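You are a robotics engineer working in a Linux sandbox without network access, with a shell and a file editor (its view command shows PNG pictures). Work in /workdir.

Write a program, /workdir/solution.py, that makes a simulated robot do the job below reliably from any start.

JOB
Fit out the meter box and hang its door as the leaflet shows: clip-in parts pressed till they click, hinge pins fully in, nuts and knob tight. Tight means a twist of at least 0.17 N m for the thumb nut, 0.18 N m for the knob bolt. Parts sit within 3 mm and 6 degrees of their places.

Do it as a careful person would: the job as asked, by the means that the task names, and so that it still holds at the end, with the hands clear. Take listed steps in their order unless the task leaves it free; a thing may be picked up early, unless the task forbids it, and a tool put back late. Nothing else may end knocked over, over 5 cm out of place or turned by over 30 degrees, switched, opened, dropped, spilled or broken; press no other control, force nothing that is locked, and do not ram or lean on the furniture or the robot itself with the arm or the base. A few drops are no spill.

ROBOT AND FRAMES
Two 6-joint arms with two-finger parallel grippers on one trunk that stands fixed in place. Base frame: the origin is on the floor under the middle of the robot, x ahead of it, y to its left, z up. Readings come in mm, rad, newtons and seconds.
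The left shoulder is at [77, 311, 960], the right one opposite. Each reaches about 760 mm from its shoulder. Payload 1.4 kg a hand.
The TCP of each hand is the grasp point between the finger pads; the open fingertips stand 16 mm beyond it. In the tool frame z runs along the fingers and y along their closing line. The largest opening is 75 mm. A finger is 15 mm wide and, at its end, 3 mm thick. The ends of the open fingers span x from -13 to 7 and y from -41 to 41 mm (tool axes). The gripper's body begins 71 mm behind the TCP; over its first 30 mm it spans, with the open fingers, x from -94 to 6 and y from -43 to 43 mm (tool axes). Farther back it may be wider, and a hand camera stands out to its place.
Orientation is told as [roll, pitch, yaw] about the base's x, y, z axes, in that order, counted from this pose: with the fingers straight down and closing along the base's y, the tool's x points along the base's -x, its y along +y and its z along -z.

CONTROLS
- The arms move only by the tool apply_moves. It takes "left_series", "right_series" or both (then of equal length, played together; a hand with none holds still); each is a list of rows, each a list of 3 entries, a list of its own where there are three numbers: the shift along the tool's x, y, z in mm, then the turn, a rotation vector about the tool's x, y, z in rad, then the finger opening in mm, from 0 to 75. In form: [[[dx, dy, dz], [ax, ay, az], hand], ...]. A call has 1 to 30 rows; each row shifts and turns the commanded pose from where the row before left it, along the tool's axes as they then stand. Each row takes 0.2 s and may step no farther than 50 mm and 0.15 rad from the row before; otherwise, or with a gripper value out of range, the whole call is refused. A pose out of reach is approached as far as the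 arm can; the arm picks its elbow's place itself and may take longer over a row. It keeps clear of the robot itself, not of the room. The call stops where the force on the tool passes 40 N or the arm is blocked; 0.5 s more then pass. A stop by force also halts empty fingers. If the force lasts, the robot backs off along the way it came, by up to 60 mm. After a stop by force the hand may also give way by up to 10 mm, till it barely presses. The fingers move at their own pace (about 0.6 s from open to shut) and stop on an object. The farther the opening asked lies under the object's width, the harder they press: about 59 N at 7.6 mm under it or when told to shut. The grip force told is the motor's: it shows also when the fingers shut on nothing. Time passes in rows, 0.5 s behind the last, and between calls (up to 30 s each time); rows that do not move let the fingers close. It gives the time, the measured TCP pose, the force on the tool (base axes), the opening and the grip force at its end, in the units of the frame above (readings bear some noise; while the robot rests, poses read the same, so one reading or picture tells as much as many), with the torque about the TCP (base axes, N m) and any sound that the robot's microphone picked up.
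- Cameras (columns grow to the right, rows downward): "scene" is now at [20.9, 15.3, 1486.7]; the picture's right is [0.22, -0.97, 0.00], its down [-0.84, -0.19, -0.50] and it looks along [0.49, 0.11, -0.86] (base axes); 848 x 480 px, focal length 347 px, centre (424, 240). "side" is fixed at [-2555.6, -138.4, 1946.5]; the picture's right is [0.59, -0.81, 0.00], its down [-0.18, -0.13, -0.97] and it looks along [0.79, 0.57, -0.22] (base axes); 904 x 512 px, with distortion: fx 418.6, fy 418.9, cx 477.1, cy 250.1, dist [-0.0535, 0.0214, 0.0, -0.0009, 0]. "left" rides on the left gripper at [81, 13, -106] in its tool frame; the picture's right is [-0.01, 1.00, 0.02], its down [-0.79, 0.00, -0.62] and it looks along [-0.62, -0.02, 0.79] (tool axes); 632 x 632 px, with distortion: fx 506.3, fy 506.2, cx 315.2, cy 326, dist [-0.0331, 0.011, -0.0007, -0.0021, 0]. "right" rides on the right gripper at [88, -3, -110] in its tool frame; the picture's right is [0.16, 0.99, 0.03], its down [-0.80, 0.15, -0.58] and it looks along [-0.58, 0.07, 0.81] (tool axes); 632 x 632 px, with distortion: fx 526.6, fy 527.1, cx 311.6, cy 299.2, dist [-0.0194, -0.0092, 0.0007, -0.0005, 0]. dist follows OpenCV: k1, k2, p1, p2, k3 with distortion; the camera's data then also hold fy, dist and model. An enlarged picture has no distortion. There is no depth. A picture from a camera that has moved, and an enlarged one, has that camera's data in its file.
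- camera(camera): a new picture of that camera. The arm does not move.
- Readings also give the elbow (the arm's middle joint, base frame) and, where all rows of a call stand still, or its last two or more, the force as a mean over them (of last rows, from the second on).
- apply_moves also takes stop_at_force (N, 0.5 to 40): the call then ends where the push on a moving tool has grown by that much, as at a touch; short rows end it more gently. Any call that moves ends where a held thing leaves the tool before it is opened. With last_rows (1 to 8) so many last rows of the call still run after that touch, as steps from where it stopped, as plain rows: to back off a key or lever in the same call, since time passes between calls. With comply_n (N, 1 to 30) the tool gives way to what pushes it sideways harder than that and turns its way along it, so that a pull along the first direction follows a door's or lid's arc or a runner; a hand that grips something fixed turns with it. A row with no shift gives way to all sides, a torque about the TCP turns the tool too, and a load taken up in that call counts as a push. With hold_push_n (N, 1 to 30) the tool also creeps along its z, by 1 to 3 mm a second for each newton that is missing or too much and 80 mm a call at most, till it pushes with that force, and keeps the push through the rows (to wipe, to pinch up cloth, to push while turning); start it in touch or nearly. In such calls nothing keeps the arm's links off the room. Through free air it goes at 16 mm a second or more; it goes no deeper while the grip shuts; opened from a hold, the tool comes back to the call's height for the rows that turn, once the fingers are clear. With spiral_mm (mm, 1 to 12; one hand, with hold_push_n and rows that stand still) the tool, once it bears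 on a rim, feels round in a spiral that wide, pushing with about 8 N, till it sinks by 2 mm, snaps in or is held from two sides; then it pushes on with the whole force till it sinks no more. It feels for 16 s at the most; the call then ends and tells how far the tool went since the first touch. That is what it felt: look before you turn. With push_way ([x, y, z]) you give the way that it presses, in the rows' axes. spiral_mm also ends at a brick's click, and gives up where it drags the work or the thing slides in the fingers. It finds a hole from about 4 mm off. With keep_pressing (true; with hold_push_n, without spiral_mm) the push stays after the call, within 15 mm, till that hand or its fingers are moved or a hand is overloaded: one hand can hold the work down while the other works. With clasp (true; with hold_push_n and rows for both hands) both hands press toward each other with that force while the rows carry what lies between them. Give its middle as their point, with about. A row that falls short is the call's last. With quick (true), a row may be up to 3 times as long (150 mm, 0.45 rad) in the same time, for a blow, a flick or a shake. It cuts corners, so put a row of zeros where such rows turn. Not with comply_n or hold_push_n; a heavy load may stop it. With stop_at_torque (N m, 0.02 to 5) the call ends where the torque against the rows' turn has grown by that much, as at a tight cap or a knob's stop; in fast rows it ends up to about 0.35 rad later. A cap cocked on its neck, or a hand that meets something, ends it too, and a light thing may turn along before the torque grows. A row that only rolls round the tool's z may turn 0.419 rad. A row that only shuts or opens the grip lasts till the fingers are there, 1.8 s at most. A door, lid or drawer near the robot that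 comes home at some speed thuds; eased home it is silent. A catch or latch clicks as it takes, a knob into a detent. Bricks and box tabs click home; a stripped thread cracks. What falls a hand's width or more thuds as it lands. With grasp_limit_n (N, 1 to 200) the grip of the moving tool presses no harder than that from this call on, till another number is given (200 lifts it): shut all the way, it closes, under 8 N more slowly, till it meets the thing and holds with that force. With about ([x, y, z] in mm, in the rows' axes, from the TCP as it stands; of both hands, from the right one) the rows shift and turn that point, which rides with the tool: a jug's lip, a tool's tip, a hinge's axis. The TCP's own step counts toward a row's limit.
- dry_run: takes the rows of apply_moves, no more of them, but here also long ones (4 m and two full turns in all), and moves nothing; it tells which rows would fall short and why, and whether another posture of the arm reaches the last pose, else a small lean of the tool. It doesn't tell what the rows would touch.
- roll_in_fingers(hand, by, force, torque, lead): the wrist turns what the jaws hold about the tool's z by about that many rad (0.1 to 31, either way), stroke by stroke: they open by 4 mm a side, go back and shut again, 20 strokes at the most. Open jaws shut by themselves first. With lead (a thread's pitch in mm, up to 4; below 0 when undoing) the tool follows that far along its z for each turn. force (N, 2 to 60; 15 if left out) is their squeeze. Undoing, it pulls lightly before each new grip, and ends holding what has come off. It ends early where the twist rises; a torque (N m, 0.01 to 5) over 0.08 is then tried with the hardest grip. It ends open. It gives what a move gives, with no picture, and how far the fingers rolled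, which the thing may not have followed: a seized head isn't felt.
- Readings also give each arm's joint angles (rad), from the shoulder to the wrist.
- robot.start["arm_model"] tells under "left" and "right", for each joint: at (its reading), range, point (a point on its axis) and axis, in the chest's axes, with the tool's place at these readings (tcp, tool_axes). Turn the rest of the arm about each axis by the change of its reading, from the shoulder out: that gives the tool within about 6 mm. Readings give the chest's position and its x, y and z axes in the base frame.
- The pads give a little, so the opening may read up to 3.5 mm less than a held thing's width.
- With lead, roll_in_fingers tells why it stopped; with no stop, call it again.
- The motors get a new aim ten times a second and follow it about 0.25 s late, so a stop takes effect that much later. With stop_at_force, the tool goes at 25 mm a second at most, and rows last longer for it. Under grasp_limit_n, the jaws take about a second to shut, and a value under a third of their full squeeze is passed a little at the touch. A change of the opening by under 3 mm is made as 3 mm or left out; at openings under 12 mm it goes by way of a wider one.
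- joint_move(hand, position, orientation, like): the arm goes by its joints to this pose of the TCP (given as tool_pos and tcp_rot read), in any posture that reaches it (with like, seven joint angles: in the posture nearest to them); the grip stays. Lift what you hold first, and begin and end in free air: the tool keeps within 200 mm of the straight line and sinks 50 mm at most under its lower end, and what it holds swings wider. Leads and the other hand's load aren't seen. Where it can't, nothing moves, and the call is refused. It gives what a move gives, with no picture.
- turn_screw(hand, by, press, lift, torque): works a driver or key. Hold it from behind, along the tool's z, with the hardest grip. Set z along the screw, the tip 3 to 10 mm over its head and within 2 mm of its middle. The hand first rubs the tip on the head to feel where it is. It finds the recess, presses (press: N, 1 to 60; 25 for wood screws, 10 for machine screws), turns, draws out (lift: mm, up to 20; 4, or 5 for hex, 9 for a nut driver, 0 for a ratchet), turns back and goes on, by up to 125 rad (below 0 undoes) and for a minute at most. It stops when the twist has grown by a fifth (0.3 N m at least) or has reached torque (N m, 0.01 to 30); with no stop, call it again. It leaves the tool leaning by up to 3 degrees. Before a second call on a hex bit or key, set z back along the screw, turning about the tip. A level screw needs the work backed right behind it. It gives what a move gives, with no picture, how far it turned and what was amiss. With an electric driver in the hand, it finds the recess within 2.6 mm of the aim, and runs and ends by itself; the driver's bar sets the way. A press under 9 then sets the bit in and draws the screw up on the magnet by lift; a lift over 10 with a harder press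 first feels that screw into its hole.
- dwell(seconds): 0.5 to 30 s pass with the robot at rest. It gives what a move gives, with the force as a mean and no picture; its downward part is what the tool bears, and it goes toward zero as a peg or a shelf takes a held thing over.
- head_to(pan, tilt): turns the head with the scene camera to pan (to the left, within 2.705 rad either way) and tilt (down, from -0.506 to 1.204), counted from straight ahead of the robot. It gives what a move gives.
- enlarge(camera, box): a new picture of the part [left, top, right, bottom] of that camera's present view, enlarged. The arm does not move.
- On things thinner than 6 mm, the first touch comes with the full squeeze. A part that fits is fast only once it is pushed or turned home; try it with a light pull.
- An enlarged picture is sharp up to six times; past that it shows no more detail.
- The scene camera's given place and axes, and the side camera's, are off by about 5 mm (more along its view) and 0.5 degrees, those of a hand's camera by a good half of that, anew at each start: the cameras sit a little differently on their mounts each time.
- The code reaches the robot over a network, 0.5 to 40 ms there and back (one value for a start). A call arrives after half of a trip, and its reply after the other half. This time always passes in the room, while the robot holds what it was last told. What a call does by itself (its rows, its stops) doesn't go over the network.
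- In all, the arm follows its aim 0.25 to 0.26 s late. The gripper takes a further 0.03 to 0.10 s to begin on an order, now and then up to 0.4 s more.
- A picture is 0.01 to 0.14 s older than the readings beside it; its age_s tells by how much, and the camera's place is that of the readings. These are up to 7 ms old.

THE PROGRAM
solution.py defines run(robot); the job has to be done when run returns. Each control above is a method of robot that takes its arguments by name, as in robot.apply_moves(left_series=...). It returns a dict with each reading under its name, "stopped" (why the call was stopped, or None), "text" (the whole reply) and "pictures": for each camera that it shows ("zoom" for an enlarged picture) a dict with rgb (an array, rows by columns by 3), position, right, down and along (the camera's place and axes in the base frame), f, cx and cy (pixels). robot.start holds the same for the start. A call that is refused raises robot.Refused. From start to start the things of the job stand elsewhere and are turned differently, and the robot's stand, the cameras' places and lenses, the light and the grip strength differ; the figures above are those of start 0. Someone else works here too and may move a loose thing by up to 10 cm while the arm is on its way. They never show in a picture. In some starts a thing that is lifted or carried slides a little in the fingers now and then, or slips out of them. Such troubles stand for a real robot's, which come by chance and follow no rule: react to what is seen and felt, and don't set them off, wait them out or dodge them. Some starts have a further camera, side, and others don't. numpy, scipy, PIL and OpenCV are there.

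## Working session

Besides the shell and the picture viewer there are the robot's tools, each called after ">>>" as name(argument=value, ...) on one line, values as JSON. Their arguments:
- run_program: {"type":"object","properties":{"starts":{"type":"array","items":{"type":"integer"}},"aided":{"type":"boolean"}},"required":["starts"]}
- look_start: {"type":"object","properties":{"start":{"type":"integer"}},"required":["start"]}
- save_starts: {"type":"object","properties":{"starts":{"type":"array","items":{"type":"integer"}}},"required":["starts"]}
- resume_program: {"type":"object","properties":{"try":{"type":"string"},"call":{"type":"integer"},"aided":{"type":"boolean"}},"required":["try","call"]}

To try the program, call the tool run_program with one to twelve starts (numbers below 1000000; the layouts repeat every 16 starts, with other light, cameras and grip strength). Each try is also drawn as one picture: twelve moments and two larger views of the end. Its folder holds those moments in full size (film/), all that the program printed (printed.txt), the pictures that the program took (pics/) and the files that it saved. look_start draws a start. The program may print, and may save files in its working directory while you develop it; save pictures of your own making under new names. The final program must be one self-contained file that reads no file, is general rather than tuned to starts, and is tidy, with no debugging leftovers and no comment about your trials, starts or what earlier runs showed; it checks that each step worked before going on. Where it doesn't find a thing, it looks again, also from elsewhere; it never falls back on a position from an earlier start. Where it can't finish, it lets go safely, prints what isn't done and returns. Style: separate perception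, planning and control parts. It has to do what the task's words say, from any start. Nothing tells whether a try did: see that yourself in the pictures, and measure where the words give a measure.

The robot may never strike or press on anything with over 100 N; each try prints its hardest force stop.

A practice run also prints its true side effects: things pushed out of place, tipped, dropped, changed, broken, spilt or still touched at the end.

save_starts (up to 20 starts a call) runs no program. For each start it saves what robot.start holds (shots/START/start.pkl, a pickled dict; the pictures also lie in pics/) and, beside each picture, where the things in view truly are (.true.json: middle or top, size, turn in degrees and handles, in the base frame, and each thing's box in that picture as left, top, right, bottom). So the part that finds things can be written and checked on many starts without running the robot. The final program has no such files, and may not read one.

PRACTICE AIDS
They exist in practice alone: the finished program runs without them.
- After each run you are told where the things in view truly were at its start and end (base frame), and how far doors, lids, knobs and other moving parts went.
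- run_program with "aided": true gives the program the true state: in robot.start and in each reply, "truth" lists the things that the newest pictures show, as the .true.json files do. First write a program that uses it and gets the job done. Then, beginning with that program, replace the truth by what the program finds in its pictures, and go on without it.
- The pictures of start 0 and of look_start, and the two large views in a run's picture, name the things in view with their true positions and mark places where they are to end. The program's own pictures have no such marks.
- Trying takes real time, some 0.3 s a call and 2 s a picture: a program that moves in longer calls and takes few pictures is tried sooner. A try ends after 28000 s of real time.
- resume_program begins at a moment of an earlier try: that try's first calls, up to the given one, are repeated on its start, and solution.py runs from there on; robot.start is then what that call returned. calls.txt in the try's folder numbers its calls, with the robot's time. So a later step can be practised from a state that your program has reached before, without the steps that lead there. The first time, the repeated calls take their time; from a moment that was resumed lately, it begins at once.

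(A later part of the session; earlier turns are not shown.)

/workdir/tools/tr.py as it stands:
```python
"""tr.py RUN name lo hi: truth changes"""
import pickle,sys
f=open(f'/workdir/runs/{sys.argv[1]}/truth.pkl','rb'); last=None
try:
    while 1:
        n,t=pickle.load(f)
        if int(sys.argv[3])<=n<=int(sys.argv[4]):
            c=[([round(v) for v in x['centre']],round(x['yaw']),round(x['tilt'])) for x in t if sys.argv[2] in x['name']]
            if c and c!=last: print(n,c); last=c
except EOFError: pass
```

```bash
cd /workdir && cat src/h_control.py src/f_calibration.py exp/dev3.py exp/p1.py; cat tools/slants.py tools/b_pin.py tools/state.py tools/l.sh
```

```text
# ======================================================================================
# Control, part 1: moving the soft arms.  Each joint acts as a spring with friction, so the
# commanded pose is set ahead of the wanted one by what friction, load and push will take.
# ======================================================================================

Waypoint = collections.namedtuple("Waypoint", "joints torques")


def eased(count):
    """Shares of a way, one for each row, that start and end gently."""
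    t = np.arange(1, count + 1) / count
    return t - 0.85 * np.sin(2 * math.pi * t) / (2 * math.pi)


def hitch(reply):
    """Why a call was stopped or fell short, if it did."""
    return reply["stopped"] or next((line for line in reply["text"].splitlines() if "out of reach" in line), None)


class Arm:
    def __init__(self, robot, hand, calibration):
        self.robot, self.hand, self.calibration = robot, hand, calibration
        self.command, self.calls, self.clicked = None, 0, False
        self.note(robot.start)
        self.opening = min(self.width, 75.0)
        self.target, self.torques = self.joints, np.zeros(6)
        self.part, self.load, self.pinched, self.weight, self.grip = None, None, None, 0.0, 0.0

    def note(self, reply):
        """Takes this arm's readings from a reply; after a stop the commanded pose is no longer known."""
        read = pose_from_reading(reply[self.hand + "_tool_pos"], reply[self.hand + "_tcp_rot"])
        self.calls += 1
        if self.command is None or hitch(reply):
            self.command, self.calls = read, math.inf
        self.note_pose(read)
        self.width, self.twist = reply[self.hand + "_gripper_width"], reply[self.hand + "_wrist_torque"][2]
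        self.angles = list(reply[self.hand + "_joint angles"])
        self.listen(reply)

    def listen(self, reply):
        """A clip-in part snaps as it goes home, and pops if it comes out again."""
        for sound in re.findall(r"\b(?:snap|pop)\b", " ".join(re.findall("heard.*", reply["text"]))):
            self.clicked = sound == "snap"

    def note_pose(self, read):
        reading, aim = AS_READ[self.hand].solve([read, self.command])[0]
        self.posture = Posture(reading, aim - reading)

    @property
    def chain(self):
        return self.calibration.chain(self.hand)

    @property
    def joints(self):
        return self.posture.reading + self.calibration.error(self.hand, self.posture)

    @property
    def tool(self):
        return self.chain.forward(self.joints)

    @property
    def held(self):
        return self.load.at(self.tool @ self.load.pose)

    def take(self, part, place):
        """Notes that a part now rides in the fingers, at a pose in the tool's frame."""
        self.weight, self.grip, self.clicked = part.kind.weight * part.body.scale ** 3, self.width, False
        self.part, self.load, part.body = part, part.body.at(place), None
        self.pinched = apply(inverse(place), PAD_MIDDLE)

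    def drop(self):
        self.part.trace, self.part.hunch, self.part.elusive = self.held, None, True
        part, self.part, self.load, self.weight = self.part, None, None, 0.0
        self.target, self.torques = self.joints, np.zeros(6)
        return part

    def get_in_step(self, only_if_lost=False):
        """Sets the commanded pose anew, in free air, if it is lost or its reckoning may have drifted."""
        if self.calls == math.inf or self.calls > 12 and not only_if_lost:
            with contextlib.suppress(self.robot.Refused):
                reply = self.robot.joint_move(hand=self.hand, position=self.command[:3, 3].tolist(),
                                              orientation=angles_of(self.command), like=self.angles)
                self.calls = 0
                self.note(reply)
            self.target, self.torques = self.joints, np.zeros(6)

    def burden(self, joints):
        """The torques that it takes to bear the load."""
        return self.chain.torques(joints, self.weight * Z, self.load.middle) if self.part else 0.0

    def rows(self, waypoints):
        """The rows of apply_moves that lead through the waypoints."""
        rows, chain, reached = [], AS_READ[self.hand], self.joints
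        heading = np.clip(self.posture.lead / friction(reached), -1, 1)
        error, last = reached - self.posture.reading, chain.solve(self.command)[0]
        for joints, torques in waypoints:
            moving = np.abs(joints - reached) > 0.05 * DEG
            heading, reached = np.where(moving, np.sign(joints - reached), heading), np.where(moving, joints, reached)
            lead = heading * friction(joints) + (torques + self.burden(joints)) / STIFFNESS
            error = self.calibration.error(self.hand, Posture(joints - error, lead))
            aim = np.clip(joints - error + lead, JOINT_LOW + 0.02, JOINT_HIGH - 0.02)
            aim[2] = max(aim[2], FOREARM_BEND + LEAST_BEND)
            distance, angle = gap(self.command, chain.forward(aim))
            count = 1 + int(max(distance / 46, angle / 0.138))
            for step in range(1, count + 1):
                change = inverse(self.command) @ chain.forward(last + (aim - last) * step / count)
                shift, turn = change[:3, 3].round(1), rotvec(change).round(3)
                rows.append([shift.tolist(), turn.tolist(), self.opening])
                self.command = self.command @ pose(shift, rot(turn))
            last, self.target, self.torques = aim, joints, torques
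        return rows

    def waypoint(self, tool, force=(0, 0, 0), at=None):
        """The tool at a pose, exerting a force at a point (else at the TCP)."""
        joints, margin = self.chain.solve(tool)
        if margin < 0:
            raise Trouble("a pose is out of reach")
        return Waypoint(joints, self.chain.torques(joints, force, 0 * Z if at is None else apply(inverse(tool), at)))

    def line(self, goal, *push, speed=40.0, start=None):
        """Waypoints straight to a tool pose, building up a push on the way (see `waypoint`)."""
        start, end = start or Waypoint(self.target, self.torques), self.waypoint(goal, *push)
        first = self.chain.forward(start.joints)
        distance, angle = gap(first, goal)
        strain = np.abs((end.torques - start.torques) / STIFFNESS).max()
        shares = eased(min(2 + int(max(distance, 150 * angle, 200 * strain) / (0.2 * speed)), 26))
        joints = self.chain.solve([blend(first, goal, share) for share in shares])[0]
        return [Waypoint(q, start.torques + share * (end.torques - start.torques)) for q, share in zip(joints, shares)]

    def arc(self, tool, about, angle, force=(0, 0, 0)):
        """Waypoints that turn the tool about an upright axis, exerting a force there."""
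        shares = eased(2 + int(abs(angle) / 0.2))
        return [self.waypoint(turned(tool, share * angle * Z, about), force, about) for share in shares]

    def follow(self, path):
        drive({self: path + path[-1:]})

    def glide(self, goal, *push, **options):
        self.follow(self.line(goal, *push, **options))

    def home_in(self, goal, tolerance, back=Z):
        """Goes to a pose. Each landing scatters, so one that is off is made anew from a little way back."""
        aim = goal
        self.glide(aim, speed=25)
        for attempt in range(5):
            miss = (self.tool - goal)[:3, 3]
            if norm(miss) > tolerance * (1 + 0.15 * attempt):
                aim = shifted(aim, -miss.clip(-4, 4) / (attempt + 1.7))
                path = self.line(shifted(aim, 9 * back))
                self.follow(path + self.line(aim, speed=15, start=path[-1]))

    def fly(self, corners):
        """Goes through joint postures at a steady pace."""
        lengths = np.cumsum([0] + [sweep(b - a) + 1e-6 for a, b in zip(corners, corners[1:])])
        marks = np.union1d(lengths[1:], lengths[-1] * eased(3 + int(lengths[-1] / (25 if self.weight > 1 else 36))))
        path = np.column_stack([np.interp(marks, lengths, column) for column in np.transpose(corners)])
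        self.calibration.wander(self.hand, lengths[-1])
        drive({self: [Waypoint(joints, np.zeros(6)) for joints in path]})

    def rise(self, height):
        self.fly([self.target, self.chain.reach_for(lifted(self.tool, height))])

    def set_fingers(self, opening):
        self.opening = float(np.clip(opening, 0, 75))
        reply = self.robot.apply_moves(**{self.hand + "_series": self.rest(2)})
        self.note(reply)
        self.get_in_step(only_if_lost=True)
        if reply["stopped"]:
            raise Trouble(reply["stopped"])

    def rest(self, count):
        return [[[0, 0, 0], [0, 0, 0], self.opening]] * count


def drive(paths):
    """Takes one arm, or both together, through waypoints."""
    series, robot = {arm: arm.rows(path) for arm, path in paths.items()}, next(iter(paths)).robot
    count = max(len(rows) for rows in series.values())
    series = {arm.hand + "_series": rows + arm.rest(count - len(rows)) for arm, rows in series.items()}
    for first in range(0, count, 30):
        reply = robot.apply_moves(**{name: rows[first:first + 30] for name, rows in series.items()})
        for arm in paths:
            arm.note(reply)
            if hitch(reply):
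                arm.target, arm.torques = arm.joints, np.zeros(6)
        if hitch(reply):
            raise Trouble(hitch(reply))


# ======================================================================================
# Perception, part 3: where the hands and the cameras truly are.
# ======================================================================================

PLAY, FLEX = -np.array([0.16, 0.08, 0.05, 0.03, 0.05, 0.06]) * DEG, 0.07
DRIFT = np.append(np.array([0.15, 0.12, 0.15, 0.28, 0.3, 0.3]) * DEG, [1.2, 1.2, 1.2])
Posture = collections.namedtuple("Posture", "reading lead")


class Calibration:
    """A Kalman filter over the box's place and size, the cameras' mounts and the errors of the arms' readings.

    An arm's base stands a little off. A joint's true angle is its reading plus a fixed offset, some play and
    flex against the way it is strained, and a small drift that holds only near the latest look.
    """

    def __init__(self, mounts):
        fields = {"box": (np.zeros(5), [25, 25, 25, 0.04, 0.04]),
                  "scene": (np.zeros(6), [6, 6, 9, 0.01, 0.01, 0.01])}
        for hand in HANDS:
            fields[hand] = np.zeros(6), [3, 3, 3.5, 0.005, 0.005, 0.005]
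            fields[hand, "base"] = np.array([0, 0, 0, 0, -0.4 * DEG, 0]), [4, 4, 4, 0.5 * DEG, 0.5 * DEG, 0]
            fields[hand, "offset"] = np.zeros(6), np.array([1.5, 1.5, 2, 3, 3, 3]) * DEG
            fields[hand, "play"] = PLAY, np.full(6, 0.08 * DEG)
            fields[hand, "drift"] = np.zeros(9), DRIFT
        ends = np.cumsum([len(mean) for mean, _ in fields.values()])
        self.slot = {name: slice(end - len(mean), end) for (name, (mean, _)), end in zip(fields.items(), ends)}
        self.state = np.concatenate([mean for mean, _ in fields.values()])
        self.covariance = np.diag(np.concatenate([deviation for _, deviation in fields.values()]) ** 2)
        self.mounts = mounts

    def __getitem__(self, name):
        return self.state[self.slot[name]]

    @property
    def box(self):
        *position, yaw, scale = self["box"]
        return Body(BOX, pose(position, rot(yaw * Z)), scale)

    @box.setter
    def box(self, body):
        self["box"][:] = *body.pose[:3, 3], yaw_of(body.pose), body.scale

    def mount(self, camera):
        """A hand camera's pose in its tool's frame; the scene camera's in the room."""
        return self.mounts[camera] @ pose(self[camera][:3], rot(self[camera][3:]))

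    def chain(self, hand):
        base = pose(ARM_BASE[hand] + self[hand, "base"][:3] + self[hand, "drift"][6:], rot(self[hand, "base"][3:]))
        return Chain(base, self[hand, "offset"], tuple(np.rint(self.mounts[hand][:3, 3])))

    def error(self, hand, posture):
        """True joint angles less their readings; a posture's lead is how far the command lies ahead of these."""
        offset, slack = self[hand, "offset"], friction(posture.reading)
        strain = np.clip(posture.lead / slack, -1, 1)
        borne = AS_READ[hand].torques(posture.reading + offset, HAND_WEIGHT * Z, HAND_MIDDLE) / STIFFNESS
        flex = FLEX * (borne + posture.lead - strain * slack)
        return offset + self[hand, "drift"][:6] + self[hand, "play"] * strain - flex

    def settle(self, *names):
        """From now on these fields count as known."""
        for name in names:
            self.covariance[self.slot[name]] = self.covariance[:, self.slot[name]] = 0

    def wander(self, hand, way):
        """Forgets a share of an arm's drift, the more the farther (mm) it goes."""
        slot, kept = self.slot[hand, "drift"], math.exp(-way / 300)
        self.state[slot] *= kept
        self.covariance[slot] *= kept
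        self.covariance[:, slot] *= kept
        self.covariance[slot, slot] += (1 - kept ** 2) * np.diag(DRIFT ** 2)

    def _slopes(self, camera, view, pivot):
        """The twist by which things should seem moved in the view, and how that changes with the state."""
        state, here = self.state, pose_twist(view.pose @ inverse(camera()), pivot)
        slopes = np.zeros((6, len(state)))
        for index in np.flatnonzero(np.diag(self.covariance)):
            self.state = state.copy()
            self.state[index] += 1e-6
            slopes[:, index] = (pose_twist(view.pose @ inverse(camera()), pivot) - here) / 1e-6
        self.state = state
        return here, slopes

    def learn(self, camera, view, fit, noise):
        """Takes in a fit of bodies whose places are known but for `noise` (see `spread`).

        `camera()` gives the camera's pose among these bodies by the filter's state.
        """
        noise, before = noise @ noise.T + np.linalg.inv(fit.information + np.diag([1e-4] * 3 + [1] * 3)), self.state
        for _ in range(3 if norm(fit.twist[:3]) > 6 else 1):
            expected, slopes = self._slopes(camera, view, fit.pivot)
            gain = self.covariance @ slopes.T @ np.linalg.inv(slopes @ self.covariance @ slopes.T + noise)
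            self.state = before + gain @ (fit.twist - expected + slopes @ (self.state - before))
        keep = np.eye(len(before)) - gain @ slopes
        self.covariance = keep @ self.covariance @ keep.T + gain @ noise @ gain.T
        view.move_to(camera())

    def observe(self, camera, view, bodies, pivot, noise, least, blockers=()):
        """Fits the bodies to the view and, if the score is at least `least`, learns from that. Gives the fit.

        A large correction that rests on few edges is not believed.
        """
        slopes = self._slopes(camera, view, pivot)[1]
        doubt = 1.5 * np.linalg.cholesky(slopes @ self.covariance @ slopes.T + noise @ noise.T)
        wide = norm(doubt[:3]) > 12
        fit = align_widely(view, bodies, doubt, pivot, blockers) if wide else align([view], bodies, doubt, pivot, blockers)
        if fit.samples < 150 and norm(fit.twist[:3]) > 6.5:
            fit.score = 0.0
        if fit.score >= least:
            self.learn(camera, view, fit, noise)
        return fit


import pickle, time, os, traceback
np.set_printoptions(precision=2,suppress=True,linewidth=200)
class Spy:
    def __init__(s,r): s.r=r; s.start=r.start; s.Refused=r.Refused; s.n=0; s.truth=[]; s.last=r.start; s.t0=time.time()
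    def __getattr__(s,name):
        f=getattr(s.r,name)
        def g(**kw):
            s.n+=1; o=f(**kw)
            if o.get('truth'): s.truth=o['truth']; pickle.dump((s.n,s.truth),open('truth.pkl','ab'))
            if name in('camera','joint_move') and 'heard' in o['text']: log('NOTE',name,re.findall('heard.*',o['text']))
            if 'left_tool_pos' in o:
                s.last=o
                if name=='apply_moves' and note().strip(): log('NOTE',note())
            return o
        return g
SPY=[None]
def stamp(): return f'[{SPY[0].n} {SPY[0].last["clock"]:.0f}s]'
def log(*a): print(stamp(),*a,file=open('log.txt','a'))
def say(*a): print(stamp(),*a,flush=True); log(*a)
def note(): return ' | '.join(l for l in SPY[0].last['text'].split('\n') if not l.startswith(('clock','left','right','chest','head','stops so far')))
def tr(name): return [(t['centre'],t['yaw'],t['tilt']) for t in SPY[0].truth if t['name']==name]
def drawn(v,bs,name,others=(),zoom=1):
    im=cv2.resize(v.rgb,None,fx=zoom,fy=zoom,interpolation=cv2.INTER_CUBIC)
    if bs:
        e=EdgeSet(v,bs,others,np.zeros(3),3000)
        for u in (e.pixels+.5)*zoom-.5: cv2.circle(im,tuple((u*16).astype(int)),6,(255,0,255),-1,cv2.LINE_AA,4)
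    os.makedirs('dbg',exist_ok=True); cv2.imwrite(f'dbg/{SPY[0].n:04d}_{name.replace(" ","_")}.jpg',im[:,:,::-1],[1,85])
_align=align
LAST=[None]
def align(*a,**k):
    LAST[0]=_align(*a,**k); return LAST[0]
def fs(): f=LAST[0]; return f'{f.score:.2f} n{f.samples} {f.twist[:3].round(1)} {(f.twist[3:]/DEG).round(1)}'
def hook(cls,name,after=None,before=None):
    f=getattr(cls,name)
    def g(s,*a,**k):
        if before: before(s,*a,**k)
        r=f(s,*a,**k)
        if after: after(s,r,*a,**k)
        return r
    setattr(cls,name,g)
def off(arm,place,world):
    d=arm.held.pose@inverse(place); R=world.box.pose[:3,:3]; t=pose_twist(d,place[:3,3]); return f'{(t[:3]@R).round(1)} {(t[3:]@R/DEG).round(1)}'
def lean(T): return f'{math.acos(np.clip(-T[2,2],-1,1))/DEG:.0f}'
hook(World,'sight',lambda s,r,arm,view,*a,**k: log('   sight',fs()))
hook(World,'sight_part',lambda s,r,arm,view,part,*a,**k:(log('   part',part.kind.name,fs()),drawn(view,[part.body],'part_'+part.kind.name)))
hook(World,'sight_depth',lambda s,r,view,part,*a,**k:(log('   depth',part.kind.name,r,fs()),drawn(view,[part.body],'depth_'+part.kind.name,s.bodies(part))))
def _load(s,r,arm,view,*a,**k):
    log('   load',fs(),'w',arm.width); v=copy.copy(view); v.blockers=v.blockers[:1]; drawn(v,[arm.held]+s.jig[:1]+[p.body for p in s.parts if p.fitted and p.body],'load_'+arm.part.kind.name)
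hook(World,'sight_load',_load)
Part.elusive=False; Part.blanks=[]
SV=[None]
hook(World,'scene_view',lambda s,r,*a:SV.__setitem__(0,r))
hook(World,'sight_slant',lambda s,r,arm:(log('   slant',fs()),drawn(SV[0],[arm.held]+s.jig[:1]+[p.body for p in s.parts if p.fitted and p.body],'slant')),
     lambda s,arm:pickle.dump((SPY[0].n,arm.hand,arm.tool,arm.load.pose,arm.width,s.box.pose),open('slant.pkl','ab')))
hook(World,'track_jig',lambda s,r,*a,**k:log('   jig',fs(),s.calibration['box']))
FD=[None]
hook(World,'finder',lambda s,r,*a:FD.__setitem__(0,r))
hook(World,'survey',lambda s,r,*a:(log('survey missing',[p.kind.name for p in s.parts if not p.body]),drawn(FD[0].view.reduced(2),[p.body for p in s.parts if p.body and not p.fitted],'survey')))
hook(Finder,'recheck',lambda s,r,kind,body,*a:r.score<kind.least_score+.25 and log('   recheck',kind.name,body.middle.round(),round(r.score,2),fs()))
hook(Finder,'find',lambda s,r,kind,*a:log('   find',kind.name,[(round(float(g.score),2),g.body.middle.round()) for g in r]))
hook(Arm,'home_in',lambda s,r,goal,*a,**k:log('   home',(s.tool-goal)[:3,3].round(1)))
ARC=[0]
hook(Arm,'arc',lambda s,r,t,a,ang,*x:ARC.__setitem__(0,ang))
hook(Arm,'follow',lambda s,r,p:(ARC[0]<0 and log(f'   twist {s.twist:.2f} by {ARC[0]/DEG:.0f}',s.width,lean(s.tool),(s.posture.lead/DEG).round(1)),ARC.__setitem__(0,0)))
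hook(Fitter,'misfit',lambda s,r,*a:log('  misfit',round(r[0],1),r[1][:2].round(1)))
hook(Arm,'glide',lambda s,r,goal,*a,**k: a and norm(a[0])>5 and log('   push',round(norm(a[0])),(s.tool-goal)[:3,3].round(1),SPY[0].last[s.hand+'_wrist_force']))
hook(Handler,'pick',lambda s,r,part,grasp,*a:say('NO ROOM',part.kind.name) if not r else log('pick',part.kind.name,grasp.hand,f'{grasp.width:.1f} reads {r.width} lean',lean(r.tool),'grip',SPY[0].last[r.hand+'_grip_force'],'tip',apply(inverse(r.load.pose),(0,0,FINGERTIP)).round(1),'plan',apply(grasp.tool,(0,0,FINGERTIP)).round(1)))
hook(Handler,'check',lambda s,r,arm,place,*a:log('  off',off(arm,place,s.world),'lean',lean(arm.tool)))
def _ti(s,t): say('TROUBLE',str(t)[:100]); log(str(t)[100:],''.join([f'{x.name}:{x.lineno} ' for x in traceback.extract_stack()[-12:-1] if x.name!='g']))
Trouble.__init__=_ti
hook(Fitter,'carry_out',lambda s,r,st:checkpoint(s,st.kind.name))
hook(Fitter,'draw_near',lambda s,r:checkpoint(s,'pulled'),lambda s:checkpoint(s,'bearings'))
hook(Fitter,'clear_up',lambda s,r:(checkpoint(s,'end'),say('home off',s.world.home.local(s.world.box.pose[:3,3])[:2].round(),round((yaw_of(s.world.box.pose)-yaw_of(s.world.home.pose))/DEG,1),f'{time.time()-SPY[0].t0:.0f}s real {time.process_time():.0f}s cpu')))
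def _loud(f):
    def g(*a):
        try: return f(*a)
        except Trouble: raise
        except Exception as e: say('CRASH',repr(e)[:100]); log(traceback.format_exc()); raise
    return g
_persist=Fitter.persist
Fitter.persist=lambda s,f,*a:_persist(s,_loud(f),*a)
Fitter.recover=_loud(Fitter.recover); Fitter.get_bearings=_loud(Fitter.get_bearings)
hook(Fitter,'recover',None,lambda s:checkpoint(s,'',True))
_run=run
def run(robot): SPY[0]=Spy(robot); _run(SPY[0])
class Pk(pickle.Pickler):
    def persistent_id(s,o):
        if isinstance(o,Spy): return 'SPY'
        if isinstance(o,(Kind,Shape,type)):
            for k,v in globals().items():
                if v is o: return k
                if isinstance(v,Kind) and v.shape is o: return k+'.shape'
class Un(pickle.Unpickler):
    def persistent_load(s,k): return SPY[0] if k=='SPY' else eval(k)
def checkpoint(h,tag='',quiet=False):
    with open(f'state{SPY[0].n}.pkl','wb') as f: Pk(f).dump(h.__dict__)
    log('SAVED' if quiet else 'CHECKPOINT',tag,f'{time.time()-SPY[0].t0:.0f}s real {time.process_time():.0f}s cpu')
def restore(robot,run,n):
    SPY[0]=Spy(robot); h=Fitter.__new__(Fitter); h.__dict__.update(Un(open(f'/workdir/runs/{run}/state{n}.pkl','rb')).load()); SPY[0].n=n; return h


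def run(robot):
    SPY[0]=Spy(robot); f=Fitter(SPY[0]); f.get_bearings(); f.persist(f.search); f.draw_near()
    pins=[st for st in STEPS if st.kind is PIN]
    for st in STEPS:
        if st.kind in(DOOR,PIN): f.persist(f.carry_out,st)
    for st in pins:
        part=next(p for p in f.world.parts if p.fitted is st); part.fitted=None
        def out():
            arm,_=f.fetch(part,st); arm.rise(30); f.set_aside(arm); f.look_at(arm,part)
        f.persist(out); f.persist(f.carry_out,st)
    f.clear_up()
from scn import *
def slants(run):
    f=open(f'/workdir/runs/{run}/slant.pkl','rb'); S={}
    try:
        while 1: r=pickle.load(f); S[r[0]+1]=r[1:]
    except EOFError: pass
    return S
if __name__=='__main__':
    ims=[];L=[]
    for a in sys.argv[2:]:
        run,ns=a.split(':'); S=slants(run)
        for n in map(int,ns.split(',')):
            n=min(S,key=lambda k:abs(k-n)); hand,tool,ld,w,box=S[n]; h=before(run,n); tip=apply(tool@ld,(0,0,8))
            for k,name,v,r in((n,'slant',View(pic(run,n),h.calibration.mount('scene')),70),(n-1,'load_hinge_pin',View(pic(run,n-1),tool@h.calibration.mount(hand)),110)):
                im=cv2.imread(f'/workdir/runs/{run}/dbg/{k:04d}_{name}.jpg')[:,:,::-1]; x,y=v.project(tip).astype(int)
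                ims.append(cv2.resize(im[max(y-r,0):y+r,max(x-r,0):x+r],(380,380),interpolation=cv2.INTER_CUBIC)); L.append(f'{run[-2:]} {k}')
    sheet(ims,int(sys.argv[1]),'/tmp/s.jpg',L)
import pickle,re,glob,os,numpy as np
for run in sorted(os.path.basename(r) for r in glob.glob('/workdir/runs/'+__import__('sys').argv[1]+'_*')):
    if not os.path.exists(f'/workdir/runs/{run}/truth.pkl') or not os.path.exists(f'/workdir/runs/{run}/log.txt'): continue
    txt=open(f'/workdir/runs/{run}/log.txt').read()
    picks=[(int(m[1]),m[2]) for m in re.finditer(r'\[(\d+) \d+s\] pick (.*)',txt)]
    if not any('hinge' in p[1] for p in picks): continue
    f=open(f'/workdir/runs/{run}/truth.pkl','rb'); T={}
    try:
        while 1: n,t=pickle.load(f); T[n]=[x for x in t if 'hinge' in x['name']]
    except EOFError: pass
    offs={int(m[1]):(np.array(m[2].split(),float),np.array(m[3].split(),float),m[4]) for m in re.finditer(r'\[(\d+) \d+s\]\s+off \[(.*?)\] \[(.*?)\] lean (\d+)',txt)}
    mis={int(m[1]):float(m[2]) for m in re.finditer(r'\[(\d+) \d+s\]\s+misfit \[? *([-\d.]+)',txt)}
    for (p,d),(q,_) in zip(picks,picks[1:]+[(9999,'')]):
        if 'hinge' not in d: continue
        ms=[m for m in mis if p<m<q]
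        if p not in T or not T[p]: continue
        b=max(n for n in T if n<=p-3)
        pairs=[(x,y) for x in T[b] for y in T[p] if 15<y['centre'][2]-x['centre'][2]<40 and np.linalg.norm(np.subtract(x['centre'],y['centre'])[:2])<12]
        if not pairs: continue
        x,y=pairs[0]
        s=''
        if ms:
            n=max(k for k in offs if k<ms[0])
            still=[z['centre'] for z in T[p] if z is not y]
            c=[z for z in T.get(n-1,[]) if all(np.linalg.norm(np.subtract(z['centre'],w))>5 for w in still)]
            s=f"seat tilt {[z['tilt'] for z in c]} est {offs[n][1][1]} lean {offs[n][2]} pecks {sum(mis[m]>30 for m in ms)}"
        print(run,p,' '.join(d.split()[2:3]+d.split()[6:8]),'rack',x['tilt'],'lift',y['tilt'],s)
"""from state import *; h=load(run,n): a checkpoint, offline"""
import glob,sys
exec(compile(''.join(open(f).read() for f in sorted(glob.glob('/workdir/src/*.py')))+open('/workdir/exp/dev3.py').read(),'solution.py','exec'))
from sheet import sheet
import json
def log(*a): pass
def drawn(*a,**k): pass
class R0: start={'clock':0}; Refused=Exception
def load(run,n): return restore(R0,run,n)
def pic(run,n):
    f=glob.glob(f'/workdir/runs/{run}/pics/{n:03d}_*.png')[0]; p=json.load(open(f[:-3]+'json')); p['rgb']=cv2.imread(f)[:,:,::-1].copy(); return p
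import functools
@functools.lru_cache(None)
def picmap(run):
    c=[int(l.split()[0]) for l in open(f'/workdir/runs/{run}/calls.txt') if l.split()[-1] in('camera','enlarge')]
    f=sorted((x for x in glob.glob(f'/workdir/runs/{run}/pics/*.png') if not os.path.basename(x).startswith('000_')),key=lambda x:int(os.path.basename(x).split('_')[0]))
    assert len(c)>=len(f),(len(c),len(f))
    return dict(zip(c[len(c)-len(f):],f))
def pic(run,n):
    f=picmap(run)[n]; p=json.load(open(f[:-3]+'json')); p['rgb']=cv2.imread(f)[:,:,::-1].copy(); p['name']=f.split('_')[-1][:-4]; return p
#!/bin/bash
awk -v a=$2 -v b=$3 '{n=substr($1,2)+0; if(n>=a&&n<=b) print}' /workdir/runs/$1/log.txt | grep -v "${4:-XXXX}" | sed 's/ [0-9]*s\]/]/; s/  */ /g; s/\[ /[/g' | cut -c1-${W:-130}
```

```bash
cd /workdir/tools && export OMP_NUM_THREADS=1 && ./l.sh 047_start20 240 392 'sight\|slant' | head -120; python tr.py 047_start20 hinge 240 392 | tail -60
```

```text
[240] load 0.60 n379 [-0. 0.1 0.1] [0. 0. -0.] w 11.5
[240] off [1. -0.2 -0.4] [-0.2 -0.1 0.1] lean 30
[240] misfit 0.2 [1. -0.1]
[241] push 5 [-1.1 -0.3 -0.8] [3.3, -2.1, 2.4]
[245] depth case door True 0.66 n388 [-0.8 0.6 0.2] [-0.2 0.3 0.1]
[245] CHECKPOINT case door 495s real 47s cpu
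[249] part hinge pin 0.34 n115 [-0.1 0.4 -0.3] [0.6 -0.1 0.4]
[249] part hinge pin 0.38 n115 [0.4 0.3 -0.4] [1.3 0.3 0.8]
[251] home [-1.2 1.2 0.2]
[252] part hinge pin 0.42 n115 [0.1 -0.2 -0.5] [-0.7 -0. 0.1]
[255] load 0.33 n113 [1. 0.2 -1.2] [0.1 -0. 0. ] w 9.3
[255] pick hinge pin left 10.6 reads 9.3 lean 24 grip 55.1 tip [0.7 -0.5 51.8] plan [-0. -0. 51.]
[257] load 0.55 n113 [-1.3 -0.2 0.5] [0. 0. -0.] w 9.3
[258] off [-15.2 -5. -3.2] [-0.9 -1.6 -1.8] lean 48
[260] load 0.58 n113 [-0.2 0.1 0.3] [0.2 -0. -0. ] w 9.3
[261] off [-48.8 -0.7 -3. ] [-0.5 0.4 0.1] lean 48
[263] load 0.50 n104 [-0.9 -0.4 0.9] [0.1 -0. 0. ] w 9.3
[264] off [-25.7 -1.6 1.6] [0.5 0.8 0.4] lean 49
[264] misfit 25.7 [2.6 0.8]
[265] push 6 [-0.4 -1.8 0.4] [-2.0, 6.7, 0.4]
[266] load 0.41 n37 [0.1 0.2 0.1] [0.1 -0. 0.1] w 9.3
[267] off [-1. -1.3 0.6] [0.6 0.2 -0.2] lean 50
[267] misfit 1.0 [1.5 0. ]
[268] push 9 [-1.3 -0.1 0.8] [-2.9, 9.8, 0.9]
[269] load 0.40 n36 [-0.1 0.2 0.2] [0. -0. 0.] w 9.0
[270] off [-0.2 -1.7 1.2] [0.1 0.1 -0.3] lean 49
[270] misfit 0.2 [1.9 0.3]
[275] depth hinge pin True 0.46 n53 [-0.2 1. -0.3] [0.1 1.8 0. ]
[275] CHECKPOINT hinge pin 555s real 50s cpu
[279] part hinge pin 0.43 n107 [-0.2 -0.7 -0.1] [-0.7 0.3 -0.3]
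[281] home [-0.1 -1.1 0. ]
[282] part hinge pin 0.52 n105 [0. 0.1 0.2] [-0.4 0.3 -0.1]
[285] load 0.48 n104 [-0.1 0.3 -0.1] [0.2 -0. -0.2] w 9.3
[285] pick hinge pin left 10.6 reads 9.3 lean 1 grip 54.9 tip [-1.1 0.9 48.4] plan [-1.7 1. 51. ]
[287] load 0.53 n103 [1.1 -0.2 -1.5] [-0. 0.1 -0.3] w 9.3
[288] off [1.2 -0.4 24.8] [-0.4 -0.1 -0.2] lean 1
[293] part hinge pin 0.35 n123 [-1.5 0.2 -0.4] [-0.4 0.7 -0.9]
[293] part cable grommet 0.00 n0 [0. 0. 0.] [0. 0. 0.]
[293] part earth grommet 0.81 n128 [1.7 -0. 0.2] [1.7 0.1 -0.8]
[296] jig 0.62 n965 [-0.7 -1.3 0. ] [0. 0. -0.2] [488.86 -32.8 771.04 -1.64 0.98]
[299] part hinge pin 0.46 n94 [1.2 2.1 -0. ] [0.1 -0.8 0.8]
[299] part cable grommet 0.00 n0 [0. 0. 0.] [0. 0. 0.]
[299] part earth grommet 0.55 n132 [-2.5 1.6 1.6] [-0.2 -0.3 2.4]
[301] home [-0.2 -0.5 -0.2]
[302] part hinge pin 0.42 n77 [-0.7 0.5 0.1] [0. 0. 0.2]
[305] load 0.40 n38 [1.4 0.4 -0.4] [0. 0.1 -0.1] w 9.3
[305] pick hinge pin right 10.6 reads 9.3 lean 46 grip 54.9 tip [-0.3 0.2 51.5] plan [0. 0. 51.]
[308] load 0.42 n37 [-0.1 0.9 -0.3] [0.1 -0. 0. ] w 9.3
[309] off [1. -2.6 24.2] [0.8 1.5 -0.2] lean 45
[311] load 0.35 n43 [-0.5 1.6 -0.5] [0.1 -0. 0.2] w 9.3
[312] off [18.5 -1.5 -3.6] [0.6 -0.5 -0.2] lean 44
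[314] load 0.42 n37 [-0.2 0.5 -0.3] [-0.1 0. -0.1] w 9.3
[315] off [51.3 -5.2 -5.8] [-1.2 -0.3 0.1] lean 45
[317] load 0.46 n35 [-0.1 0.1 -0.3] [0. -0. -0.2] w 9.3
[318] off [41.1 -1.1 4.6] [-0.5 1.6 -0.3] lean 45
[318] misfit 41.2 [3.9 -0.8]
[320] load 0.31 n40 [-0.3 1.4 -0.6] [-0.2 0. 0. ] w 9.3
[321] off [45.5 -2.3 -3.3] [-0.8 0.2 0.3] lean 44
[323] load 0.50 n24 [-0.3 1.4 -0.6] [-0.3 0. 0. ] w 9.3
[324] off [27.7 -4.5 -2.8] [-0.5 0.8 0.7] lean 44
[324] misfit 27.8 [-0.7 5.2]
[325] push 6 [-3. 1.4 -4. ] [4.6, -7.2, -0.4]
[326] load 0.50 n18 [0.1 0.4 -0.3] [-0. 0. -0.] w 9.3
[327] off [-0.3 -4. -3.4] [-1.1 0.7 0. ] lean 44
[327] misfit -0.2 [-1.3 5.3]
[332] depth hinge pin True 0.29 n53 [0.5 -1.7 0.3] [0.5 7.2 -0.1]
[332] CHECKPOINT hinge pin 669s real 55s cpu
[336] jig 0.58 n957 [0.3 2. 0. ] [0. 0. 0.6] [489.13 -30.89 771.04 -1.63 0.98]
[339] part hinge pin 0.63 n50 [0.6 -1.3 0.3] [-0.3 0.2 0.3]
[343] home [-0.1 -0.5 -1.9]
[344] part hinge pin 0.56 n47 [0.6 -0.2 -0.7] [-0.1 0.2 0.2]
[347] load 0.58 n100 [-0.5 0.4 0.6] [-0.2 0. 0. ] w 9.3
[347] pick hinge pin left 10.6 reads 9.3 lean 52 grip 55.0 tip [-0.9 -0.4 50. ] plan [0. 0. 51.]
[354] part hinge pin 0.00 n125 [-7.7 -0.2 -0.5] [-0.3 -0.2 -2.3]
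[354] find hinge pin [(0.33, array([458., 248., 765.]))]
[354] part earth grommet 0.00 n0 [0. 0. 0.] [0. 0. 0.]
[357] part hinge pin 0.33 n117 [0. -0.2 -0.8] [1. -0.9 0.3]
[357] part earth grommet 0.00 n0 [0. 0. 0.] [0. 0. 0.]
[361] home [-1. 0.1 -0.6]
[362] part hinge pin 0.42 n119 [0.3 0.4 -0.1] [1.6 -0.7 0.3]
[363] home [0.1 0.4 -0.5]
[364] part hinge pin 0.45 n119 [-0.1 0. -0.1] [1.4 -0.7 0.1]
[367] load 0.66 n97 [0.1 0.1 1. ] [-0.1 -0. 0.3] w 9.3
[367] pick hinge pin left 10.6 reads 9.3 lean 30 grip 55.0 tip [0.4 0.3 51.3] plan [0. 0. 51.]
[369] load 0.55 n97 [-0.9 -0. 1. ] [-0.2 0. 0.1] w 9.3
[370] off [-18.1 -0.7 -2.1] [-0.9 0.1 -0. ] lean 41
[372] load 0.62 n97 [-0.7 0. 1. ] [-0.2 0. 0.1] w 9.3
[373] off [-48.3 -1.4 -2.9] [-0.5 0.4 -0.1] lean 41
[375] load 0.56 n90 [-0.6 0.1 0.6] [-0.1 0. 0.1] w 9.3
[376] off [-40.8 -0.9 -0. ] [-0.2 -1.1 -0.6] lean 41
[376] misfit 40.9 [0.2 0.8]
[378] load 0.56 n103 [-0.5 0. 0.2] [-0.1 0. 0.1] w 9.3
[379] off [-50.6 -1.8 -1.1] [-0.3 -0.8 -0.5] lean 41
[381] load 0.64 n63 [-0.4 -0. 0.2] [0.1 -0. -0. ] w 9.3
[382] off [-24.8 -0.1 0.4] [0.7 0.6 -0.3] lean 41
[382] misfit 24.9 [-0.6 -0.5]
[383] push 6 [0.7 -1. -0.8] [0.0, 7.3, 1.4]
[384] load 0.64 n19 [0.2 0.4 -0.2] [0. -0. 0.] w 9.3
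[385] off [0.6 0.1 -0.1] [0.5 -0.5 -0.6] lean 42
[385] misfit -0.5 [0.5 -0.1]
[390] depth hinge pin True 0.53 n48 [-0. 0.1 -0.1] [-0.1 -1.7 -0. ]
[390] CHECKPOINT hinge pin 780s real 61s cpu
240 [([350, 354, 782], 174, 91), ([397, 351, 782], 175, 91)]
253 [([350, 354, 782], 174, 91), ([397, 351, 782], 176, 90)]
254 [([350, 354, 782], 174, 91), ([395, 350, 809], 175, 91)]
256 [([350, 354, 782], 174, 91), ([603, 140, 830], 176, 90)]
259 [([350, 354, 782], 174, 91), ([606, 131, 831], 179, 88)]
262 [([350, 354, 782], 174, 91), ([604, 108, 834], -179, 87)]
265 [([350, 354, 782], 174, 91), ([604, 81, 833], 178, 89)]
268 [([350, 354, 782], 174, 91), ([603, 80, 833], 177, 89)]
271 [([350, 354, 782], 174, 91), ([604, 80, 833], 177, 90)]
272 [([350, 354, 782], 174, 91), ([604, 80, 833], 176, 91)]
283 [([350, 353, 782], 174, 91), ([604, 80, 833], 176, 91)]
284 [([350, 353, 810], 174, 91), ([604, 80, 833], 176, 91)]
286 [([455, 168, 792], -87, 89), ([604, 80, 833], 176, 91)]
289 [([453, 172, 766], -88, 90), ([604, 80, 833], 176, 91)]
290 [([453, 172, 766], -90, 90), ([604, 80, 833], 176, 91)]
304 [([454, 171, 795], -89, 90), ([604, 80, 833], 176, 91)]
306 [([584, -221, 899], -6, 90), ([604, 80, 833], 176, 91)]
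307 [([582, -220, 855], -4, 90), ([604, 80, 833], 176, 91)]
310 [([582, -219, 828], 1, 89), ([604, 80, 833], 176, 91)]
313 [([579, -209, 827], -1, 89), ([604, 80, 833], 176, 91)]
316 [([584, -199, 835], -2, 89), ([604, 81, 833], 176, 91)]
317 [([584, -199, 835], -2, 90), ([604, 81, 833], 176, 91)]
319 [([583, -203, 829], 3, 88), ([604, 81, 833], 176, 91)]
322 [([583, -185, 829], 2, 89), ([604, 81, 833], 176, 91)]
325 [([585, -157, 828], 4, 88), ([604, 82, 833], 176, 91)]
328 [([585, -157, 826], 6, 87), ([604, 82, 833], 176, 91)]
329 [([584, -185, 788], -104, 146), ([604, 82, 833], 176, 91)]
346 [([584, -185, 788], -104, 146), ([609, 143, 830], 177, 91)]
348 [([584, -185, 788], -104, 146), ([609, 144, 855], 176, 91)]
349 [([584, -185, 788], -104, 146), ([463, 250, 797], 176, 91)]
350 [([584, -185, 788], -104, 146), ([463, 249, 778], 176, 91)]
351 [([584, -185, 788], -104, 146), ([457, 250, 766], 177, 90)]
365 [([584, -185, 788], -104, 146), ([457, 250, 766], 178, 90)]
366 [([584, -185, 788], -104, 146), ([457, 250, 794], 179, 90)]
368 [([584, -185, 788], -104, 146), ([607, 142, 832], 177, 91)]
370 [([584, -185, 788], -104, 146), ([607, 142, 833], 177, 91)]
371 [([584, -185, 788], -104, 146), ([605, 131, 831], 177, 91)]
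374 [([584, -186, 789], -104, 148), ([605, 122, 833], 178, 91)]
377 [([584, -186, 789], -104, 148), ([605, 132, 832], 177, 90)]
380 [([584, -186, 789], -104, 148), ([606, 106, 834], 175, 88)]
383 [([584, -186, 789], -104, 148), ([604, 80, 834], 177, 90)]
386 [([584, -186, 789], -104, 148), ([604, 80, 833], 177, 90)]
387 [([584, -186, 789], -104, 148), ([605, 80, 833], 177, 91)]
```

```bash
cd /workdir/tools && export OMP_NUM_THREADS=1 && python b_pin.py '04[2-7]'; cat scn.py
```

```text
042_start19 1274 left lean 43 rack 91 lift 90 seat tilt [89] est 0.1 lean 64 pecks 0
042_start19 1297 left lean 15 rack 91 lift 90 seat tilt [91] est 0.4 lean 76 pecks 2
042_start20 1030 left lean 38 rack 91 lift 91 seat tilt [88] est -0.8 lean 45 pecks 10
042_start20 1116 left lean 30 rack 90 lift 90 seat tilt [90] est -4.2 lean 33 pecks 11
042_start20 1201 left lean 23 rack 90 lift 90 seat tilt [90] est -0.2 lean 27 pecks 0
042_start20 1225 left lean 5 rack 91 lift 90 
042_start20 1244 right lean 45 rack 90 lift 90 seat tilt [90] est 0.1 lean 47 pecks 2
042_start22 1284 left lean 38 rack 91 lift 91 seat tilt [90] est -0.9 lean 40 pecks 0
042_start22 1307 left lean 18 rack 91 lift 91 
042_start22 1326 left lean 1 rack 90 lift 90 
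042_start22 1345 right lean 45 rack 90 lift 90 seat tilt [90] est -0.3 lean 47 pecks 9
042_start22 1428 right lean 38 rack 90 lift 90 seat tilt [89] est -0.4 lean 39 pecks 2
042_start23 978 left lean 45 rack 91 lift 90 seat tilt [88] est -1.1 lean 50 pecks 1
042_start23 1046 left lean 30 rack 90 lift 90 seat tilt [90] est -0.5 lean 34 pecks 9
042_start23 1129 left lean 38 rack 90 lift 90 seat tilt [88] est 0.1 lean 38 pecks 8
042_start23 1214 left lean 31 rack 90 lift 90 seat tilt [90] est -0.6 lean 33 pecks 10
042_start23 1284 left lean 13 rack 91 lift 91 
042_start23 1305 right lean 52 rack 90 lift 90 seat tilt [89] est -0.6 lean 51 pecks 5
044_start21 979 left lean 30 rack 91 lift 88 seat tilt [89] est -1.2 lean 34 pecks 3
044_start21 1015 left lean 14 rack 91 lift 91 
044_start21 1036 right lean 23 rack 90 lift 90 seat tilt [90] est -0.2 lean 49 pecks 8
044_start24 1015 left lean 15 rack 91 lift 90 seat tilt [91] est -0.5 lean 33 pecks 0
044_start24 1042 left lean 17 rack 91 lift 90 seat tilt [90] est 0.5 lean 75 pecks 0
044_start26 1112 left lean 46 rack 91 lift 90 seat tilt [89] est 0.7 lean 51 pecks 1
044_start26 1139 left lean 23 rack 91 lift 91 
044_start26 1161 right lean 38 rack 90 lift 90 seat tilt [90] est 0.2 lean 47 pecks 0
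045_start25 1182 left lean 32 rack 91 lift 90 seat tilt [88] est -0.1 lean 31 pecks 0
045_start25 1207 left lean 16 rack 91 lift 91 seat tilt [91] est 0.3 lean 75 pecks 4
045_start28 991 left lean 34 rack 91 lift 91 seat tilt [89] est -0.0 lean 32 pecks 0
045_start28 1013 left lean 7 rack 91 lift 91 
045_start28 1033 right lean 30 rack 90 lift 90 seat tilt [90] est 0.1 lean 77 pecks 2
045_start29 1411 left lean 18 rack 91 lift 90 seat tilt [90] est -0.1 lean 75 pecks 3
045_start29 1448 left lean 18 rack 91 lift 90 seat tilt [90] est 0.2 lean 75 pecks 2
046_start27 1898 left lean 31 rack 91 lift 91 seat tilt [89] est 0.1 lean 51 pecks 1
046_start27 1924 left lean 16 rack 91 lift 91 
046_start27 1946 right lean 16 rack 90 lift 90 seat tilt [91] est -0.2 lean 75 pecks 2
046_start30 2477 left lean 48 rack 91 lift 90 seat tilt [87] est -0.1 lean 50 pecks 7
046_start30 2857 left lean 38 rack 91 lift 91 seat tilt [88] est 0.1 lean 45 pecks 3
046_start31 1622 left lean 7 rack 91 lift 91 seat tilt [89] est -0.1 lean 17 pecks 3
046_start31 1657 left lean 8 rack 91 lift 90 
046_start32 2177 left lean 30 rack 91 lift 90 seat tilt [94] est 0.1 lean 36 pecks 12
046_start32 2342 left lean 38 rack 91 lift 91 seat tilt [91] est 0.2 lean 40 pecks 5
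047_start20 255 left lean 24 rack 91 lift 91 seat tilt [88] est 0.4 lean 48 pecks 0
047_start20 285 left lean 1 rack 91 lift 91 
047_start20 305 right lean 46 rack 90 lift 90 seat tilt [89] est -0.3 lean 45 pecks 1
047_start20 367 left lean 30 rack 90 lift 90 seat tilt [91] est 0.4 lean 41 pecks 1
047_start20 563 right lean 7 rack 90 lift 90 
047_start20 582 right lean 23 rack 90 lift 90 
047_start20 599 right lean 22 rack 90 lift 90 seat tilt [92] est -0.0 lean 63 pecks 10
047_start20 722 right lean 22 rack 90 lift 90 seat tilt [89] est -0.0 lean 22 pecks 0
047_start23 240 left lean 38 rack 91 lift 90 seat tilt [91] est 0.1 lean 38 pecks 0
047_start23 270 left lean 23 rack 91 lift 91 
047_start23 290 right lean 23 rack 90 lift 90 seat tilt [90] est -0.8 lean 22 pecks 11
047_start23 419 right lean 9 rack 90 lift 90 seat tilt [90] est -0.3 lean 60 pecks 10
047_start23 540 right lean 16 rack 90 lift 90 seat tilt [89] est -3.3 lean 14 pecks 1
047_start23 601 left lean 30 rack 90 lift 90 seat tilt [89] est 0.2 lean 28 pecks 4
047_start23 677 right lean 38 rack 90 lift 90 seat tilt [93] est -0.3 lean 41 pecks 8
047_start30 203 left lean 47 rack 91 lift 90 seat tilt [90] est -0.3 lean 53 pecks 0
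047_start30 229 left lean 9 rack 91 lift 90 
047_start30 254 right lean 45 rack 90 lift 89 seat tilt [87] est 0.1 lean 44 pecks 8
047_start32 191 left lean 47 rack 91 lift 91 seat tilt [91] est 1.8 lean 47 pecks 6
047_start32 254 left lean 11 rack 91 lift 91 
047_start32 276 right lean 30 rack 90 lift 90 seat tilt [90] est 0.1 lean 64 pecks 1
047_start32 362 left lean 15 rack 90 lift 90 
047_start32 380 left lean 23 rack 90 lift 90 seat tilt [91] est -1.0 lean 23 pecks 0
"""scn.py COLS RUN:n@x,y,z,r ... : crop of the stitched head view ending at call n round a point"""
from state import *
def scene(h,run,n):
    ns=[]
    while n in picmap(run) and picmap(run)[n].endswith('zoom.png') and len(ns)<12: ns.insert(0,n); n-=1
    return View(stitch([pic(run,k) for k in ns]),h.world.calibration.mount('scene'))
def before(run,n):
    st=sorted(int(os.path.basename(x)[5:-4]) for x in glob.glob(f'/workdir/runs/{run}/state*.pkl')); return load(run,max([s for s in st if s<=n] or st[:1]))
if __name__=='__main__':
    ims=[];L=[]
    for a in sys.argv[2:]:
        a,w=a.split('@'); *p,r=map(int,w.split(',')); run,n=a.split(':'); v=scene(before(run,int(n)),run,int(n)); x,y=v.project(p).astype(int)
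        ims.append(cv2.resize(v.rgb[max(y-r,0):y+r,max(x-r,0):x+r],(380,380),interpolation=cv2.INTER_CUBIC)); L.append(run[-2:]+' '+n)
    sheet(ims,int(sys.argv[1]),'/tmp/s.jpg',L)
```

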